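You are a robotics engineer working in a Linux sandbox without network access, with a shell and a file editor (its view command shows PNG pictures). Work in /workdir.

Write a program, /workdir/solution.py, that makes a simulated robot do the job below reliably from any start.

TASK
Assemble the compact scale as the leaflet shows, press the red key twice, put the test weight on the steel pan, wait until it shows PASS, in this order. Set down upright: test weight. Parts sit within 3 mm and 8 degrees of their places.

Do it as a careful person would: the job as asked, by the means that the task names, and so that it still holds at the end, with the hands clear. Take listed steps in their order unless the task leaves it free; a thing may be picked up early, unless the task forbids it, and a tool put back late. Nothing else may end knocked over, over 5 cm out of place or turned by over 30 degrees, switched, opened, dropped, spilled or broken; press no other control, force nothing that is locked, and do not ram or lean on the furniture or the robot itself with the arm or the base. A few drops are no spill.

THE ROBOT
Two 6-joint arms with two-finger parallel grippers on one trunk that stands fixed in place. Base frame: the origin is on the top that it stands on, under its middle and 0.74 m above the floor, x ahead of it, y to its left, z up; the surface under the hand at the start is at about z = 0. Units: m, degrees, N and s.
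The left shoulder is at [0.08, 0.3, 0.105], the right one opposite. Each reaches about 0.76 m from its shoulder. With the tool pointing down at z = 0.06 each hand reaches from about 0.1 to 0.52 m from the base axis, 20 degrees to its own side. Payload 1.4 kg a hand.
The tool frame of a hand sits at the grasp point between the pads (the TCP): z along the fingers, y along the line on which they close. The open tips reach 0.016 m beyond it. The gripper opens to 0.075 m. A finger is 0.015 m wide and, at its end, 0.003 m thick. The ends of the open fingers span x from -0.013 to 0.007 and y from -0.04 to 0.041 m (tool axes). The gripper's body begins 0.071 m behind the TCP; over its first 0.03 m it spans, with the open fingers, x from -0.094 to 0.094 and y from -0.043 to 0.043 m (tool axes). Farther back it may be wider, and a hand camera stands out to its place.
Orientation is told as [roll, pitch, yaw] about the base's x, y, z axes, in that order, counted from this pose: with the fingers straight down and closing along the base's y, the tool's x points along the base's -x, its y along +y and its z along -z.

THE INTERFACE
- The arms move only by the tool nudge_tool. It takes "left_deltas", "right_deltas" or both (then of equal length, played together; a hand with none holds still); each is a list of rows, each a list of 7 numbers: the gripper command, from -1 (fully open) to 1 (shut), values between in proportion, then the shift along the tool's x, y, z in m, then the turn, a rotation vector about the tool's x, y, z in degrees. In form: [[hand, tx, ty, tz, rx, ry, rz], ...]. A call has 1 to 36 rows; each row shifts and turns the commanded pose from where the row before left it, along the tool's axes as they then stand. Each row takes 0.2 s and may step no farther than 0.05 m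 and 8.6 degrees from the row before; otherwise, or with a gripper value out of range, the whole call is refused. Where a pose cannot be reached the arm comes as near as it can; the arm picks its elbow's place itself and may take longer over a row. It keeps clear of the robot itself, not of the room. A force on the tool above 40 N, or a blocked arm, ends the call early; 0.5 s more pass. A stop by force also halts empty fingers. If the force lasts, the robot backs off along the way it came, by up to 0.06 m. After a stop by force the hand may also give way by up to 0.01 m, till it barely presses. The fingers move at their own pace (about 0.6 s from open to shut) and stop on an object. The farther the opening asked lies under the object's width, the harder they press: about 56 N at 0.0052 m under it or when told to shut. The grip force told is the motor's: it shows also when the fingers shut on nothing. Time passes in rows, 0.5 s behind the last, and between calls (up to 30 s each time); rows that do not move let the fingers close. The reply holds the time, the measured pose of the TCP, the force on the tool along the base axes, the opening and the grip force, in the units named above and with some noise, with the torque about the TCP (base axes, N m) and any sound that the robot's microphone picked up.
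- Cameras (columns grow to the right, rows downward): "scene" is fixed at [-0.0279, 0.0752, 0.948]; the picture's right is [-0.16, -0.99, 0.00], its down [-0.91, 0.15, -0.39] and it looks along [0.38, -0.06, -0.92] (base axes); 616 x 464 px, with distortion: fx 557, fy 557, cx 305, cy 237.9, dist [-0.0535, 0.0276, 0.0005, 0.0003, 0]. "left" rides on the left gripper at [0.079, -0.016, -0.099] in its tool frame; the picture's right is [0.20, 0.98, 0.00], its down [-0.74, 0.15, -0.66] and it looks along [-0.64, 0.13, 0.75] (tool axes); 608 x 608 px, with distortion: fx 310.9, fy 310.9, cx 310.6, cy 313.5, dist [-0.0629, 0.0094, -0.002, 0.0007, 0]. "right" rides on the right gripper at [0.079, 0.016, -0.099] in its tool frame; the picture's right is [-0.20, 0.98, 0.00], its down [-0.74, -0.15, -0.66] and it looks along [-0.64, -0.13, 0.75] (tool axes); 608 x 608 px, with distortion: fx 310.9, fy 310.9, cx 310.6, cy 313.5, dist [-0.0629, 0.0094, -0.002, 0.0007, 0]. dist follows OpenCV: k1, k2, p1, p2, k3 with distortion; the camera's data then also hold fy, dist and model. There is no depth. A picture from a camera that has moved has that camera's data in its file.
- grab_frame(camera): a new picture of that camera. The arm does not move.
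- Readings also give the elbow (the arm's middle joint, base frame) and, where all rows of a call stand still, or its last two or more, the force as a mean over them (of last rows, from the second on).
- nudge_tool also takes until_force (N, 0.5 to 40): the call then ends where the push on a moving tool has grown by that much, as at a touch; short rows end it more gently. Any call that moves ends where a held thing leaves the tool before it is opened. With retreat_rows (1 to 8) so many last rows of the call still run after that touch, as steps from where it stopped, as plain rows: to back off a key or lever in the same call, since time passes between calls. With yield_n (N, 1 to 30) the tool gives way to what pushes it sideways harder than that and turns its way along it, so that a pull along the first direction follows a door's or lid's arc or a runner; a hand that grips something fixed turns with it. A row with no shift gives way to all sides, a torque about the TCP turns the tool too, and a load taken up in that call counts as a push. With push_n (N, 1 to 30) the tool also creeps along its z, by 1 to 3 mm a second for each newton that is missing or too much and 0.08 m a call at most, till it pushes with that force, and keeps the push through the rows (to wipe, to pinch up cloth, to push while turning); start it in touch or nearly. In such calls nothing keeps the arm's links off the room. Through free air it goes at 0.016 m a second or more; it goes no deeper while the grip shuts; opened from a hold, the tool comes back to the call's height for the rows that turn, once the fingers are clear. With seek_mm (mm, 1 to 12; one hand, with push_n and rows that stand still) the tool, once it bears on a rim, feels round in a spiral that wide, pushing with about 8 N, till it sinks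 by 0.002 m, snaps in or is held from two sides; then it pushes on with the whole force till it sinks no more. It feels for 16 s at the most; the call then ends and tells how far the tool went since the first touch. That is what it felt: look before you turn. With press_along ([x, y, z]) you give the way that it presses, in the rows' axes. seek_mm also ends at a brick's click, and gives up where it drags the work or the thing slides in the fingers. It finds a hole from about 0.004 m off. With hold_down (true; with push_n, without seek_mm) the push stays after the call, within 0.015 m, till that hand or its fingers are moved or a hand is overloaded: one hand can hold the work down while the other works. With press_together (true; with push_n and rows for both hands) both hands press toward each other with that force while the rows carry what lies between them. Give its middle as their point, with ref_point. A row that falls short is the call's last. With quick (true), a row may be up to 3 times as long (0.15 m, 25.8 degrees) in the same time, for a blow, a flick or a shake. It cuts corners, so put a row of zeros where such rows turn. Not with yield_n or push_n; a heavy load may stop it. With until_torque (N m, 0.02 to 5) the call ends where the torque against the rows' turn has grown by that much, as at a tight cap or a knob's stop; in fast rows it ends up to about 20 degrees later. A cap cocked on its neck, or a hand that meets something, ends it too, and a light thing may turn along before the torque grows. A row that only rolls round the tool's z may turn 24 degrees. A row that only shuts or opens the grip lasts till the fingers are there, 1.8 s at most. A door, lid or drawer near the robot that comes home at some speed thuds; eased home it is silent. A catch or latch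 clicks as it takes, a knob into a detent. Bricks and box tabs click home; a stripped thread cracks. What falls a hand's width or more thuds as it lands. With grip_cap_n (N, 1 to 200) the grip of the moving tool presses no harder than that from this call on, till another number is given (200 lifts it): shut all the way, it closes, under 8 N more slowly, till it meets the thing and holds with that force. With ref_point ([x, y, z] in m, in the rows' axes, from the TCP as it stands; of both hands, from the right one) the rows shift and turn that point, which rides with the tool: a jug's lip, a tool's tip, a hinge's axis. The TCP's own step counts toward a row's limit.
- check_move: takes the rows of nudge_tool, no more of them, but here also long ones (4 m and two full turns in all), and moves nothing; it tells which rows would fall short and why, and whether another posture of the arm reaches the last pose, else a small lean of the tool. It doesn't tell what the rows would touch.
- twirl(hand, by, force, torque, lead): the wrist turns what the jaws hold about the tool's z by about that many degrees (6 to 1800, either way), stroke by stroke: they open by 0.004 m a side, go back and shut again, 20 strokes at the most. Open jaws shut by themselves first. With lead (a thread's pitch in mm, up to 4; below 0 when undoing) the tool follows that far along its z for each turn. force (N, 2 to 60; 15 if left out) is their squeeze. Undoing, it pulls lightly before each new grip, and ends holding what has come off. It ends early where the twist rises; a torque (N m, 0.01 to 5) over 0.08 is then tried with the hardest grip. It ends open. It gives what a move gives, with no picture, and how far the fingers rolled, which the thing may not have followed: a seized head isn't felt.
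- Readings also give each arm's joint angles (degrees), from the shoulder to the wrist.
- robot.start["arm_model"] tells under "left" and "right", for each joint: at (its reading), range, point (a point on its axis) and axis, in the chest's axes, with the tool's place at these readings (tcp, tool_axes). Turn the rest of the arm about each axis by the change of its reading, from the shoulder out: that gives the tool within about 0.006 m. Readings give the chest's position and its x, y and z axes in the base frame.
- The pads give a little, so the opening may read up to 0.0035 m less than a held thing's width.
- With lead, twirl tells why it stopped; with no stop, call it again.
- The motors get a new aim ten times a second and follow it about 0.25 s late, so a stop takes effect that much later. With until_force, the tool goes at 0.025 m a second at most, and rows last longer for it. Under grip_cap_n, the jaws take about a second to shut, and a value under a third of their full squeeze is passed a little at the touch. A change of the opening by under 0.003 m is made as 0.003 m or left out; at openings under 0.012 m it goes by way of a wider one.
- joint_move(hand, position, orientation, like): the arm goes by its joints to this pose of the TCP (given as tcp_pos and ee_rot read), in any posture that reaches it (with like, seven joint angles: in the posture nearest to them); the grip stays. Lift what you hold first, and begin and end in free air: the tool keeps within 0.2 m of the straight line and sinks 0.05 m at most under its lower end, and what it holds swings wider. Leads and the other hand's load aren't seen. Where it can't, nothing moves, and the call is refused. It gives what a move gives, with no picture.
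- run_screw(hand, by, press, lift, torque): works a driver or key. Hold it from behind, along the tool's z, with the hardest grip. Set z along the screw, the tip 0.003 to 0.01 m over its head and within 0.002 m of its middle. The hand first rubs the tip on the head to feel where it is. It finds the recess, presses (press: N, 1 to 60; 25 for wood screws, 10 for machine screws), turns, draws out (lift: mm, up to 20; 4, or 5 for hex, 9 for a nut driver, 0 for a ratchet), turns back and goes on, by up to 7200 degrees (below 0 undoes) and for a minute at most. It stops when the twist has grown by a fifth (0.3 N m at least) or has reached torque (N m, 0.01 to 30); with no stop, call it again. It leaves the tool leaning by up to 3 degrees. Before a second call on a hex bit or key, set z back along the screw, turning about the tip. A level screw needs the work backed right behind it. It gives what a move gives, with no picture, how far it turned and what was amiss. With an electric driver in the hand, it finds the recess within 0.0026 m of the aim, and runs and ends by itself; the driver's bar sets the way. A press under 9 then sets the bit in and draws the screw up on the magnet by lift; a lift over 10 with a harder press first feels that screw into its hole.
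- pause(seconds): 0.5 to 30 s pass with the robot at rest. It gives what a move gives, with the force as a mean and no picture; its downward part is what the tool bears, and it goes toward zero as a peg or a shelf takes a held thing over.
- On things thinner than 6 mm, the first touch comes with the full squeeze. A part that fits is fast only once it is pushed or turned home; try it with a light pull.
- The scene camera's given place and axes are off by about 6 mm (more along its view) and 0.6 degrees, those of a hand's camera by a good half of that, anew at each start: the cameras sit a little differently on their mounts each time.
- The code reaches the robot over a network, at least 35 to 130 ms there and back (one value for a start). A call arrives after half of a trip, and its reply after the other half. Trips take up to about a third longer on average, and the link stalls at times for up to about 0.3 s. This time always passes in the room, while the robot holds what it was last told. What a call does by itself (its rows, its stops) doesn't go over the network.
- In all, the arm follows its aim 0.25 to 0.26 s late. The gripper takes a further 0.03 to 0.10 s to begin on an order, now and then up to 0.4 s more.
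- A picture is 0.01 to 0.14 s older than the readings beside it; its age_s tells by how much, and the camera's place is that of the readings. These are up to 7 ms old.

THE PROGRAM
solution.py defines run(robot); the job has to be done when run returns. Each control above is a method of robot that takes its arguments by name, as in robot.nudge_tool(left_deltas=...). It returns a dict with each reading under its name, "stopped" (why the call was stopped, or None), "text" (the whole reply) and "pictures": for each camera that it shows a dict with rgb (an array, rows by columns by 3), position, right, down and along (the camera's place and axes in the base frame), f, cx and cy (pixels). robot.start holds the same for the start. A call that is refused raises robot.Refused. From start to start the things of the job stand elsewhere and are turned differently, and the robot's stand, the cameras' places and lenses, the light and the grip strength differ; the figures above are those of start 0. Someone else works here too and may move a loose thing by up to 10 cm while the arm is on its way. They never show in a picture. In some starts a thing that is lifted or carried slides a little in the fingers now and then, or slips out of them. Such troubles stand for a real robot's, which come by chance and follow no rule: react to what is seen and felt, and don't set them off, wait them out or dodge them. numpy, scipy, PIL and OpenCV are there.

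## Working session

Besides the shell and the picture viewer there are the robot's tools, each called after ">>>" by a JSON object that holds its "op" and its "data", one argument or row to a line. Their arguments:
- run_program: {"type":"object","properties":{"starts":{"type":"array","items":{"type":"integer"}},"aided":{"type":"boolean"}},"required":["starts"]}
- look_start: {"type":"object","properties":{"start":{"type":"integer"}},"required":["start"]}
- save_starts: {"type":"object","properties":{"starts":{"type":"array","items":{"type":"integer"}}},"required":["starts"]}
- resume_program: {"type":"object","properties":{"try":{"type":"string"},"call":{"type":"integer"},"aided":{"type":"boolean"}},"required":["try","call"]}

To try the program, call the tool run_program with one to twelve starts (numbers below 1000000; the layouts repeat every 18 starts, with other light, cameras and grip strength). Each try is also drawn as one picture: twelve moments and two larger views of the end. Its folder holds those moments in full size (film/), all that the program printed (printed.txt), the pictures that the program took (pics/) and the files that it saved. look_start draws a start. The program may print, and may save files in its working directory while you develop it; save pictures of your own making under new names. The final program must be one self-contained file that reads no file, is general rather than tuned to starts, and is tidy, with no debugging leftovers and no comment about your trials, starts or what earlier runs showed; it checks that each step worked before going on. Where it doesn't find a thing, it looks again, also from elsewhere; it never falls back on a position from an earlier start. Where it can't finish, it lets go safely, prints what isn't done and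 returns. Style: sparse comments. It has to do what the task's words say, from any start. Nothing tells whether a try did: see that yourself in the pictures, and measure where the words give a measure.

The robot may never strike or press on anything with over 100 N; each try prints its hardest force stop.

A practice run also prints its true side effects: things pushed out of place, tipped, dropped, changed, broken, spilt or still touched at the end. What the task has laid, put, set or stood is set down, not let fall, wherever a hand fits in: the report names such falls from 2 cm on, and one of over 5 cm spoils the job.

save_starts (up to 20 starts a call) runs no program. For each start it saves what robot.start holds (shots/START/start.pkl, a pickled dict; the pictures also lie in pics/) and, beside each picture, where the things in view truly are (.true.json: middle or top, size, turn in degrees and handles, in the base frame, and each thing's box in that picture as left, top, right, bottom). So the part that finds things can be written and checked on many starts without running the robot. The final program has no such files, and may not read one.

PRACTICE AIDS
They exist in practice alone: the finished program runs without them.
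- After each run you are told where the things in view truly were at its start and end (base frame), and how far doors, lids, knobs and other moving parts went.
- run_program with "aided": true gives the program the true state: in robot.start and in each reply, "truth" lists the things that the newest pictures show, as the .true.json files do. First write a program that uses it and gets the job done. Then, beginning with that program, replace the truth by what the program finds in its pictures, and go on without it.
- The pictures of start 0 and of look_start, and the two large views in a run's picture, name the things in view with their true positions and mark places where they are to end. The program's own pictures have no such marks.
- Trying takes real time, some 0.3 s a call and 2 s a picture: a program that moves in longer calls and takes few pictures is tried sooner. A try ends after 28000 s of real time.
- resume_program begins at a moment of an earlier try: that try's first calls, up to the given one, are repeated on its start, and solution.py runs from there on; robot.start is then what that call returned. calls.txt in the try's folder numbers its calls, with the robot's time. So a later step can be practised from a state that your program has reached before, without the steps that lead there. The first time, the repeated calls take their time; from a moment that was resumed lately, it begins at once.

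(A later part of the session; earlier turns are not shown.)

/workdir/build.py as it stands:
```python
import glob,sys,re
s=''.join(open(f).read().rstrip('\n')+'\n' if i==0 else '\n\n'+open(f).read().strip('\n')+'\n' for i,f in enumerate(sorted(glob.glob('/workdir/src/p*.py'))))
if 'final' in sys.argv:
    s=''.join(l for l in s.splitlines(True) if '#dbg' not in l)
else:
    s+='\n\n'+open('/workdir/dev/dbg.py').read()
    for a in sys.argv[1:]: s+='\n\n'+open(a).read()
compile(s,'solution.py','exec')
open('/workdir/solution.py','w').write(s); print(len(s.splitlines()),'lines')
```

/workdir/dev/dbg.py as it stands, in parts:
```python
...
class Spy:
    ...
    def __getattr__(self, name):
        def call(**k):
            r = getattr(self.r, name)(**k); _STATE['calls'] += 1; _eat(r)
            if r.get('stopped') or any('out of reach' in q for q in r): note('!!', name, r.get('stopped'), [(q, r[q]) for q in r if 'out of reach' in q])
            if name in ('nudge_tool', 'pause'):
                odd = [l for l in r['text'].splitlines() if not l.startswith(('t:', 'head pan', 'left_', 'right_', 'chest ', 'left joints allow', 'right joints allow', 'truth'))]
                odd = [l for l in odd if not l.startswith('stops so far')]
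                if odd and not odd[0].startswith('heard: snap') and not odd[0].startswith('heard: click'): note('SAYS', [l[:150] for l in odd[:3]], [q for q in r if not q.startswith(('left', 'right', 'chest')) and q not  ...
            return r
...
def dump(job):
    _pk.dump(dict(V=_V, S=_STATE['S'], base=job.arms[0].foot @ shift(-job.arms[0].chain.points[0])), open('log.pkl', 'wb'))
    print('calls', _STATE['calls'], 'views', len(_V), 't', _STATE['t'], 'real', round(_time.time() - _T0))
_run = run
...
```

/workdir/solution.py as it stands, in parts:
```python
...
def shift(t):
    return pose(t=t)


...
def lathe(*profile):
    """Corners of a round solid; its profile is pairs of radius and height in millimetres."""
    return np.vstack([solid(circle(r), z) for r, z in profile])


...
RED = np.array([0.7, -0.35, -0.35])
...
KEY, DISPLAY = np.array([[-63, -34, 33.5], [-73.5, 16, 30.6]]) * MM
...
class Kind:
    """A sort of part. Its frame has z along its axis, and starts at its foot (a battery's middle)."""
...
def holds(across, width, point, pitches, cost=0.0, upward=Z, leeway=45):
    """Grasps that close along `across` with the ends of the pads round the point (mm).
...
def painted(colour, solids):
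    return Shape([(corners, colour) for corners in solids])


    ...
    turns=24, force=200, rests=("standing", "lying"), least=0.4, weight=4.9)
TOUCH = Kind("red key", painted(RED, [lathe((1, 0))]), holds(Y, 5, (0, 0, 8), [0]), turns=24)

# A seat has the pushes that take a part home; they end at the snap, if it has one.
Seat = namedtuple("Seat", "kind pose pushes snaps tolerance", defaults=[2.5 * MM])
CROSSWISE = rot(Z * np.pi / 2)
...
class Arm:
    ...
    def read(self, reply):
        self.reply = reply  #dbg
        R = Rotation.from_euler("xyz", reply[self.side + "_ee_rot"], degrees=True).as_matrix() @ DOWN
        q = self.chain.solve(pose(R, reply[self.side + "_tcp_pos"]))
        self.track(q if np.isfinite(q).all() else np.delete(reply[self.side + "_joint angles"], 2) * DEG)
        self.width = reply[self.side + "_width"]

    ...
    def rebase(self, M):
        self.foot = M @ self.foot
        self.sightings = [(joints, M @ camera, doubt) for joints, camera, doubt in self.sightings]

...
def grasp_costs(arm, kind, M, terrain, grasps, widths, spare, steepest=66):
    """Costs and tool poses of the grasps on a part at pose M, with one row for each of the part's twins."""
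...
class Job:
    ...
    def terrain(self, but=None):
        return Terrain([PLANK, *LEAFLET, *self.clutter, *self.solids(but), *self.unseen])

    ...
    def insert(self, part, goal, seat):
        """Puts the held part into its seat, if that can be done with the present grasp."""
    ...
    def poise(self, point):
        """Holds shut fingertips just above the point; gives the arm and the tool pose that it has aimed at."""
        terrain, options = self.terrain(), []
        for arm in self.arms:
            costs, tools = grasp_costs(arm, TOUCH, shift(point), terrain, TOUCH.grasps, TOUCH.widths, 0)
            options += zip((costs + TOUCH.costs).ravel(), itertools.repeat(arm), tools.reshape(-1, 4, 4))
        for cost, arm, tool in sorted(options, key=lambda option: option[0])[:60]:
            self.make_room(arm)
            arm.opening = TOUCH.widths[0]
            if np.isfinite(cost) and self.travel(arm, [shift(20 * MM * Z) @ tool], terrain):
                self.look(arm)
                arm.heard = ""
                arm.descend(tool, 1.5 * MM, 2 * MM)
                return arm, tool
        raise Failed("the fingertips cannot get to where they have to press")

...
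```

```bash
cd /workdir; for s in 100 88; do echo == $s; grep -E " (PLAN|within|tamp|SEATED|DONE|aside|!!)" runs/056_start$s/log.txt | grep -v "within 6" | cut -c1-135 | head -48; done
```

```text
== 100
c71 v21 PLAN battery left 1.65 False 14.00 14.00 [79.5 3.9 48.4] [-0.3 0.0 -1.0]
c93 v27 within 4.00 [0.2 -0.1 5.0] [-0.7 0.0 0.0] [0.1 -0.6 1.4] 
c108 v31 within 4.00 [0.3 -0.1 4.8] [-0.2 0.0 0.0] [-1.1 0.5 0.2] 
c125 v37 within 4.00 [0.6 -1.1 5.2] [-0.0 -0.0 -0.3] [-1.5 0.8 -0.4] 
c136 v41 within 4.00 [-0.7 0.1 4.8] [-0.2 0.0 -0.1] [0.7 0.5 1.0] 
c144 v44 within 4.00 [1.1 0.0 5.2] [0.1 -0.0 -0.1] [1.4 -0.7 1.4] 
c152 v45 aside [22.0 158.0 16.0]
c160 v47 PLAN battery left 2.00 False 14.00 14.00 [78.0 3.9 48.3] [0.1 0.2 -1.0]
c184 v53 within 4.00 [0.4 0.1 4.8] [-0.1 -0.0 0.2] [-0.7 -1.7 1.5] 
c192 v56 within 4.00 [0.2 0.1 4.5] [-0.1 0.0 -0.1] [0.7 0.0 1.1] 
c205 v61 within 4.00 [0.6 -0.9 4.9] [0.0 0.0 -0.4] [-1.0 0.5 1.6] 
c213 v64 within 4.00 [-0.8 0.3 4.7] [-0.1 -0.0 0.1] [0.3 0.1 2.4] 
c222 v67 within 4.00 [1.0 0.3 4.9] [-0.6 -0.0 0.1] [3.0 -0.1 1.6] 
c230 v68 aside [22.0 158.0 16.0]
c238 v70 PLAN battery left 2.04 False 14.00 14.00 [79.5 2.2 48.8] [0.1 0.1 -1.0]
c260 v76 within 4.00 [0.3 0.0 5.2] [-0.1 -0.0 0.1] [-2.0 1.1 0.6] 
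c268 v79 within 4.00 [-0.1 0.0 5.1] [-0.6 -0.0 0.1] [-1.5 -0.8 0.1] 
c306 v91 aside [22.0 158.0 20.0]
c314 v93 PLAN battery left 2.73 False 14.00 14.00 [77.9 1.2 48.8] [0.1 0.1 -1.0]
c340 v100 within 4.00 [0.0 -0.2 4.4] [-0.3 -0.0 -0.0] [-0.7 0.6 0.3] 
c348 v103 within 4.00 [-0.1 -0.1 4.1] [-0.4 -0.0 0.1] [-2.5 1.6 0.8] 
c364 v109 within 4.00 [-0.2 -1.3 4.6] [-0.1 -0.0 -0.2] [-3.9 4.2 -1.1] 
c373 v112 within 4.00 [-0.9 -0.0 4.3] [-0.2 -0.0 -0.0] [0.3 0.3 0.4] 
c381 v115 within 4.00 [0.9 -0.0 4.7] [-0.2 -0.0 -0.0] [-5.0 4.3 -2.0] 
c388 v116 aside [22.0 158.0 16.0]
c396 v118 PLAN battery left 2.30 False 14.00 14.00 [78.0 2.2 48.7] [-0.0 -0.1 -1.0]
c444 v132 aside [-44.0 200.0 20.0]
c452 v134 PLAN battery left 3.47 False 14.00 14.00 [78.0 3.0 48.6] [0.1 0.2 -1.0]
c473 v140 within 4.00 [0.3 -0.1 4.0] [-0.6 0.0 -0.2] [1.2 0.1 1.5] 
c481 v142 SEATED battery 0.79 [0.3 -0.2 3.4] [-0.3 0.0 0.1] 0.80 [0.2 -0.1 3.8] err[-0.2 -1.2 0.4] tilt 6
c483 v142 !! STOP Traceback (most recent call last):
  File "solution.py", line 1731, in tamp
== 88
c71 v21 PLAN battery left 1.98 False 14.00 14.00 [77.9 -0.5 48.9] [0.3 -0.0 -0.9]
c95 v28 within 4.00 [-0.0 -0.5 3.8] [-0.1 -0.0 -0.0] [-1.8 1.0 0.9] 
c103 v30 SEATED battery 0.79 [-0.0 -0.0 3.9] [0.1 0.0 0.2] 0.78 [-0.1 -0.0 4.3] err[-0.5 -0.0 -0.1] tilt 8
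c112 v31 tamp 5 [-2.9 0.9 -8.5] [0.4 -0.1 4.6] 
c113 v31 tamp 8 [-3.2 0.6 -10.0] [0.8 0.2 8.2] 
c114 v31 tamp 12 [-5.2 1.0 -14.8] [-1.9 0.9 9.1] snap
c116 v31 DONE battery
c122 v33 PLAN battery left 6.67 True 14.00 14.00 [8.9 180.1 27.8] [-0.2 0.1 -1.0]
c140 v37 aside [10.0 182.0 16.0]
c148 v39 PLAN battery left 3.47 False 14.00 14.00 [54.9 -0.5 48.9] [0.0 0.0 -1.0]
c169 v45 within 4.00 [0.2 0.0 4.7] [0.1 0.0 -0.1] [1.9 -1.9 2.4] 
c177 v48 within 4.00 [-0.0 0.0 4.6] [-0.1 0.0 -0.2] [0.1 1.4 1.5] 
c185 v51 within 4.00 [-0.0 1.2 4.2] [0.2 0.0 -0.1] [1.9 -1.1 2.3] 
c198 v55 within 4.00 [0.4 -1.2 4.3] [0.4 0.0 -0.2] [0.3 -0.1 1.7] 
c215 v59 within 4.00 [-0.8 0.0 5.2] [0.4 0.0 0.3] [1.2 -1.3 1.4] 
c224 v62 within 4.00 [1.1 -0.0 4.7] [-0.0 -0.0 0.1] [-0.1 -0.7 1.3] 
c231 v63 aside [10.0 182.0 16.0]
c239 v65 PLAN battery left 3.82 False 14.00 14.00 [56.5 -0.5 49.0] [0.0 0.0 -1.0]
c265 v72 within 4.00 [0.3 0.1 5.6] [0.0 0.0 0.2] [-0.7 1.6 0.6] 
c278 v76 within 4.00 [-0.2 0.1 5.0] [-0.0 -0.0 0.1] [-0.3 -1.1 1.4] 
c302 v84 within 4.00 [0.1 -0.5 6.7] [-2.7 -0.0 -0.1] [0.2 -0.4 0.9] 
c311 v87 within 4.00 [-1.4 0.7 5.6] [0.3 0.0 -0.3] [4.1 -4.6 1.0] 
c337 v92 within 4.00 [1.0 0.6 3.5] [-2.0 -0.0 0.1] [-0.9 -0.1 0.6] 
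c345 v94 SEATED battery 0.45 [0.2 1.3 -0.3] [4.9 0.0 0.9] 0.82 [-0.2 0.0 3.9] err[-0.3 0.3 -3.3] tilt 6
c351 v96 PLAN battery left 8.73 False 14.00 6.00 [56.5 -0.5 49.0] [0.1 -0.1 -1.0]
c377 v103 within 4.00 [0.3 -0.1 5.0] [0.2 -0.0 -0.0] [-0.7 -0.6 0.6] 
c387 v106 within 4.00 [0.3 -0.1 5.4] [0.0 -0.0 0.1] [1.7 -1.6 1.5] 
c400 v110 within 4.00 [-0.1 1.1 5.1] [0.2 -0.0 0.0] [2.6 -2.6 3.0] 
c412 v113 within 4.00 [0.2 -1.4 4.5] [0.7 -0.0 0.1] [-2.4 3.2 0.3] 
c424 v116 within 4.00 [-0.7 -0.1 4.8] [0.2 -0.0 -0.1] [1.7 -1.4 2.3] 
c435 v120 within 4.00 [0.6 -0.2 5.3] [0.2 -0.0 -0.3] [1.6 -1.5 1.7] 
c442 v121 aside [10.0 182.0 16.0]
c450 v123 PLAN battery left 3.94 False 14.00 14.00 [55.0 -2.2 48.7] [-0.1 0.0 -1.0]
c477 v129 within 4.00 [0.1 -0.1 4.9] [-0.3 0.0 0.0] [0.6 0.3 0.3] 
c485 v132 within 4.00 [-0.2 -0.1 5.2] [0.0 -0.0 -0.0] [1.1 -2.3 2.6] 
c493 v135 within 4.00 [0.3 1.1 4.8] [-0.3 0.0 0.2] [3.3 -4.9 2.3] 
c514 v140 within 4.00 [0.0 -0.7 3.9] [-0.1 -0.0 -0.1] [-1.0 0.8 2.1] 
c522 v142 SEATED battery 0.73 [0.1 -0.1 4.0] [1.1 0.0 0.2] 0.72 [-0.1 -0.0 4.6] err[-0.4 -1.1 0.0] tilt 17
c530 v143 tamp 5 [-2.5 0.8 -8.1] [0.2 -0.3 7.1] 
c531 v143 tamp 8 [-2.8 1.3 -12.4] [1.3 -1.7 7.8] snap
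c533 v143 DONE battery
c539 v145 PLAN battery cover left 1.27 False 49.00 14.00 [68.0 1.2 51.4] [0.1 -0.1 -1.0]
c560 v151 within 4.00 [0.3 -0.3 1.0] [-1.1 0.4 -0.1] [-0.4 0.5 -0.3] 
c568 v153 SEATED battery cover 0.92 [0.9 -0.2 -0.2] [-0.0 0.1 -0.0] 0.92 [0.9 -0.2 -0.2] err[-0.1 -1.2 -0.2] tilt 0
c576 v154 tamp 5 [-1.2 0.4 -5.3] [0.4 -0.5 5.4] 
c577 v154 tamp 8 [-2.1 0.7 -6.1] [-1.0 1.7 7.6] 
c578 v154 tamp 12 [-2.9 0.3 -7.2] [-1.7 0.6 12.2] 
c579 v154 tamp 16 [-3.4 0.6 -9.2] [-0.3 0.8 14.3] snap
```

```bash
cd /workdir; for s in 88 98 105; do echo == $s; grep -E " (tamp|SEATED|DONE|!!|SAYS)" runs/056_start$s/log.txt | awk '/ tamp /{l=$0; if($0~/snap|pop/ || $4==27)print; next}{print}' | cut -c1-125 | grep -v "seal\|guard\|steel\|weight" | tail -22; done
```

```text
== 88
c103 v30 SEATED battery 0.79 [-0.0 -0.0 3.9] [0.1 0.0 0.2] 0.78 [-0.1 -0.0 4.3] err[-0.5 -0.0 -0.1] tilt 8
c114 v31 tamp 12 [-5.2 1.0 -14.8] [-1.9 0.9 9.1] snap
c116 v31 DONE battery
c345 v94 SEATED battery 0.45 [0.2 1.3 -0.3] [4.9 0.0 0.9] 0.82 [-0.2 0.0 3.9] err[-0.3 0.3 -3.3] tilt 6
c522 v142 SEATED battery 0.73 [0.1 -0.1 4.0] [1.1 0.0 0.2] 0.72 [-0.1 -0.0 4.6] err[-0.4 -1.1 0.0] tilt 17
c531 v143 tamp 8 [-2.8 1.3 -12.4] [1.3 -1.7 7.8] snap
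c533 v143 DONE battery
c568 v153 SEATED battery cover 0.92 [0.9 -0.2 -0.2] [-0.0 0.1 -0.0] 0.92 [0.9 -0.2 -0.2] err[-0.1 -1.2 -0.2] tilt 0
c579 v154 tamp 16 [-3.4 0.6 -9.2] [-0.3 0.8 14.3] snap
c581 v154 DONE battery cover
c616 v164 SEATED bubble level 0.74 [0.4 0.1 1.7] [-0.7 -0.8 0.0] 0.75 [0.3 0.2 1.9] err[-0.6 -0.9 0.9] tilt 0
c627 v165 tamp 16 [0.3 1.8 -11.0] [0.9 -1.4 16.5] snap
c629 v165 DONE bubble level
c741 v196 SEATED pan support 0.45 [-0.0 -0.2 2.2] [-0.3 0.4 0.1] 0.45 [-0.0 -0.2 2.3] err[-1.0 -1.2 1.5] tilt 0
c757 v197 tamp 21 [1.2 0.5 -12.1] [-1.7 0.7 20.4] snap
c759 v197 DONE pan support
== 98
c241 v72 SEATED battery 0.78 [0.3 -0.1 3.4] [-0.3 0.0 0.2] 0.75 [0.1 -0.1 3.9] err[-0.2 -1.1 0.4] tilt 8
c250 v73 tamp 8 [-1.4 -1.2 -8.7] [-0.1 0.2 6.0] snap
c252 v73 DONE battery
c422 v122 SEATED battery 0.38 [1.0 0.8 1.0] [3.6 0.0 0.7] 0.62 [0.4 -0.0 4.7] err[-0.5 -0.2 -3.0] tilt 62
c678 v199 SEATED battery 0.79 [-0.0 0.0 3.3] [-0.0 -0.0 -0.1] 0.80 [-0.1 -0.0 3.7] err[-0.5 1.0 0.3] tilt 89
c685 v200 tamp 8 [0.6 -1.4 -9.4] [2.4 2.8 9.1] snap
c687 v200 DONE battery
c727 v211 SEATED battery cover 0.67 [0.5 0.1 0.7] [0.8 0.8 -0.2] 0.69 [0.5 0.1 0.8] err[0.5 1.1 0.7] tilt 0
c741 v212 tamp 21 [-2.6 -4.5 -10.1] [0.9 -0.1 20.1] snap
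c743 v212 DONE battery cover
c780 v222 SEATED bubble level 0.77 [-0.1 0.1 1.4] [-0.5 0.6 0.0] 0.77 [-0.2 0.2 1.7] err[-0.1 0.1 0.6] tilt 0
c790 v223 tamp 12 [1.0 -1.5 -7.8] [2.1 1.7 13.2] snap
c792 v223 DONE bubble level
c906 v256 SEATED pan support 0.43 [-0.4 -0.2 2.0] [-0.2 0.1 -0.1] 0.42 [-0.4 -0.3 2.2] err[-0.4 -0.2 1.4] tilt 0
c916 v257 tamp 21 [-3.4 -0.6 -10.5] [-0.7 -0.6 21.5] snap
c918 v257 DONE pan support
== 105
c489 v145 SEATED battery 0.61 [0.6 -0.2 3.3] [2.8 0.0 0.5] 0.83 [0.4 -0.1 4.4] err[0.1 0.8 -0.7] tilt 18
c613 v183 SEATED battery 0.38 [0.1 -1.1 -0.7] [-4.1 -0.0 -1.2] 0.81 [0.1 -0.1 4.1] err[-0.4 -0.1 -3.7] tilt 15
c620 v184 tamp 8 [-3.3 0.2 -12.0] [0.8 0.3 6.8] snap
c622 v184 DONE battery
c770 v229 SEATED battery 0.40 [0.9 0.6 0.5] [2.7 -0.0 -0.3] 0.84 [0.7 -0.4 6.1] err[-0.6 1.6 -4.5] tilt 14
c960 v284 SEATED battery 0.35 [-0.2 -0.5 2.0] [-5.7 0.0 2.2] 0.83 [0.4 -0.1 4.0] err[-1.7 0.5 -1.0] tilt 22
c967 v285 tamp 8 [-1.6 -2.3 -11.8] [-1.5 0.0 6.2] snap
c969 v285 DONE battery
c1011 v296 SEATED battery cover 0.89 [-0.2 0.0 0.2] [0.2 -0.2 0.2] 0.89 [-0.2 0.0 0.2] err[-1.2 0.0 0.2] tilt 0
c1024 v297 tamp 16 [-3.5 -0.4 -9.7] [1.4 0.4 16.5] snap
c1026 v297 DONE battery cover
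c1064 v308 SEATED bubble level 0.73 [-0.1 -0.4 1.2] [-0.9 -0.2 0.0] 0.73 [-0.1 -0.5 1.4] err[-1.1 -0.4 0.4] tilt 0
c1073 v309 tamp 16 [2.6 -1.4 -9.9] [2.2 0.9 17.9] snap
c1075 v309 DONE bubble level
c1187 v340 SEATED pan support 0.41 [-0.3 0.1 1.9] [1.5 -0.0 0.3] 0.37 [-0.5 0.4 2.8] err[-1.3 0.1 1.3] tilt 0
c1197 v341 tamp 21 [-4.0 -1.6 -11.2] [-0.1 0.7 21.0] snap
c1199 v341 DONE pan support
```

```bash
cd /workdir; python3 - <<'EOF'
import sys; sys.path.insert(0,'dev'); from ed import *
sub('4','''TOUCH = Kind("red key", painted(RED, [lathe((1, 0))]), holds(Y, 5, (0, 0, 8), [0]), turns=24)
''','''TOUCH = Kind(
    "point to press", painted(RED, [lathe((1, 0))]),
    [hold for pitch in (0, 12, -12, 24, -24) for hold in holds(Y, 5, (0, 0, 8), [pitch], abs(pitch) / 4)], turns=24)
''')
sub('9','key=lambda option: option[0])[:60]:','key=lambda option: option[0])[:100]:')
s=open('dev/dbg.py').read()
s=s.replace("            if r.get('stopped') or any(","            if r.get('heard'): _STATE['heard'] = _STATE.get('heard', '') + ' ' + str(r['heard']) + ('@' + name) * (name != 'nudge_tool')\n            if r.get('stopped') or any(")
s=s.replace("'real', round(_time.time() - _T0))","'real', round(_time.time() - _T0), _STATE.get('heard'))")
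open('dev/dbg.py','w').write(s)
EOF
python3 build.py; cat > dev/po.py <<'EOF'
import sys,pickle; sys.path.insert(0,'/workdir')
import os; os.chdir('/tmp')
from solution import *
class Fake:
    Refused=Exception
    def __init__(s,n): s.start=pickle.load(open(f'/workdir/shots/{n}/start.pkl','rb'))
for n,(x,y) in {10:(.368,.052),14:(.368,-.098),3:(.318,.052),17:(.368,.002)}.items():
    job=Job(Fake(n)); job.unseen=[]
    for a in job.arms: a.rebase(shift([.31-x,-y,0]))
    T=job.terrain()
    for name,p in dict(bat=[.0795,0,.048],cover=[.068,0,.048],level=[-.022,-.042,.04],sup=[-.004,0,.055],key=KEY).items():
        o=[]
        for arm in job.arms:
            c,t=grasp_costs(arm,TOUCH,shift(p),T,TOUCH.grasps,TOUCH.widths,0)
            o.append(np.round((c+TOUCH.costs).min(0),1))
        print(n,name,*o)
EOF
python3 dev/po.py
```

```text
1963 lines
10 bat [2.7 3.2 4.4 6.5 7.3] [inf inf inf 7.6 8.4]
10 cover [1.2 3.1 4.  6.5 7.3] [inf 7.9 inf 7.2 8.1]
10 level [0.1 3.1 3.5 6.5 7.3] [0.1 3.1 3.5 6.5 7.3]
10 sup [0.1 3.1 3.5 6.5 7.3] [inf 3.3 5.  6.5 7.3]
10 key [0.1 3.1 3.5 6.5 7.3] [0.1 3.1 3.5 6.5 7.3]
14 bat [inf inf inf inf inf] [0.6 3.1 3.7 6.5 7.3]
14 cover [inf inf inf 9.1 inf] [0.4 3.1 3.5 6.5 7.3]
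14 level [inf 8.3 inf 7.6 8.3] [0.1 3.1 3.5 6.5 7.3]
14 sup [inf inf inf 7.4 7.7] [0.1 3.1 3.5 6.5 7.3]
14 key [inf 4.3 inf 6.6 7.4] [0.1 3.1 3.5 6.5 7.3]
3 bat [0.2 3.1 3.5 6.5 7.3] [inf 4.1 inf 6.5 7.3]
3 cover [0.1 3.1 3.5 6.5 7.3] [inf 3.6 7.1 6.5 7.3]
3 level [0.1 3.1 3.5 6.5 7.3] [0.1 3.1 3.5 6.5 7.3]
3 sup [0.1 3.1 3.5 6.5 7.3] [0.7 3.1 3.7 6.5 7.3]
3 key [0.1 3.1 3.5 6.5 7.3] [0.1 3.1 3.5 6.5 7.3]
17 bat [inf 4.6 inf 6.8 7.4] [inf 4.7 inf 6.8 7.4]
17 cover [inf 3.9 7.1 6.6 7.3] [inf 4.  inf 6.6 7.3]
17 level [0.6 3.1 3.7 6.5 7.3] [0.1 3.1 3.5 6.5 7.3]
17 sup [0.6 3.1 3.6 6.5 7.3] [0.7 3.1 3.6 6.5 7.3]
17 key [0.1 3.1 3.5 6.5 7.3] [0.1 3.1 3.5 6.5 7.3]
```

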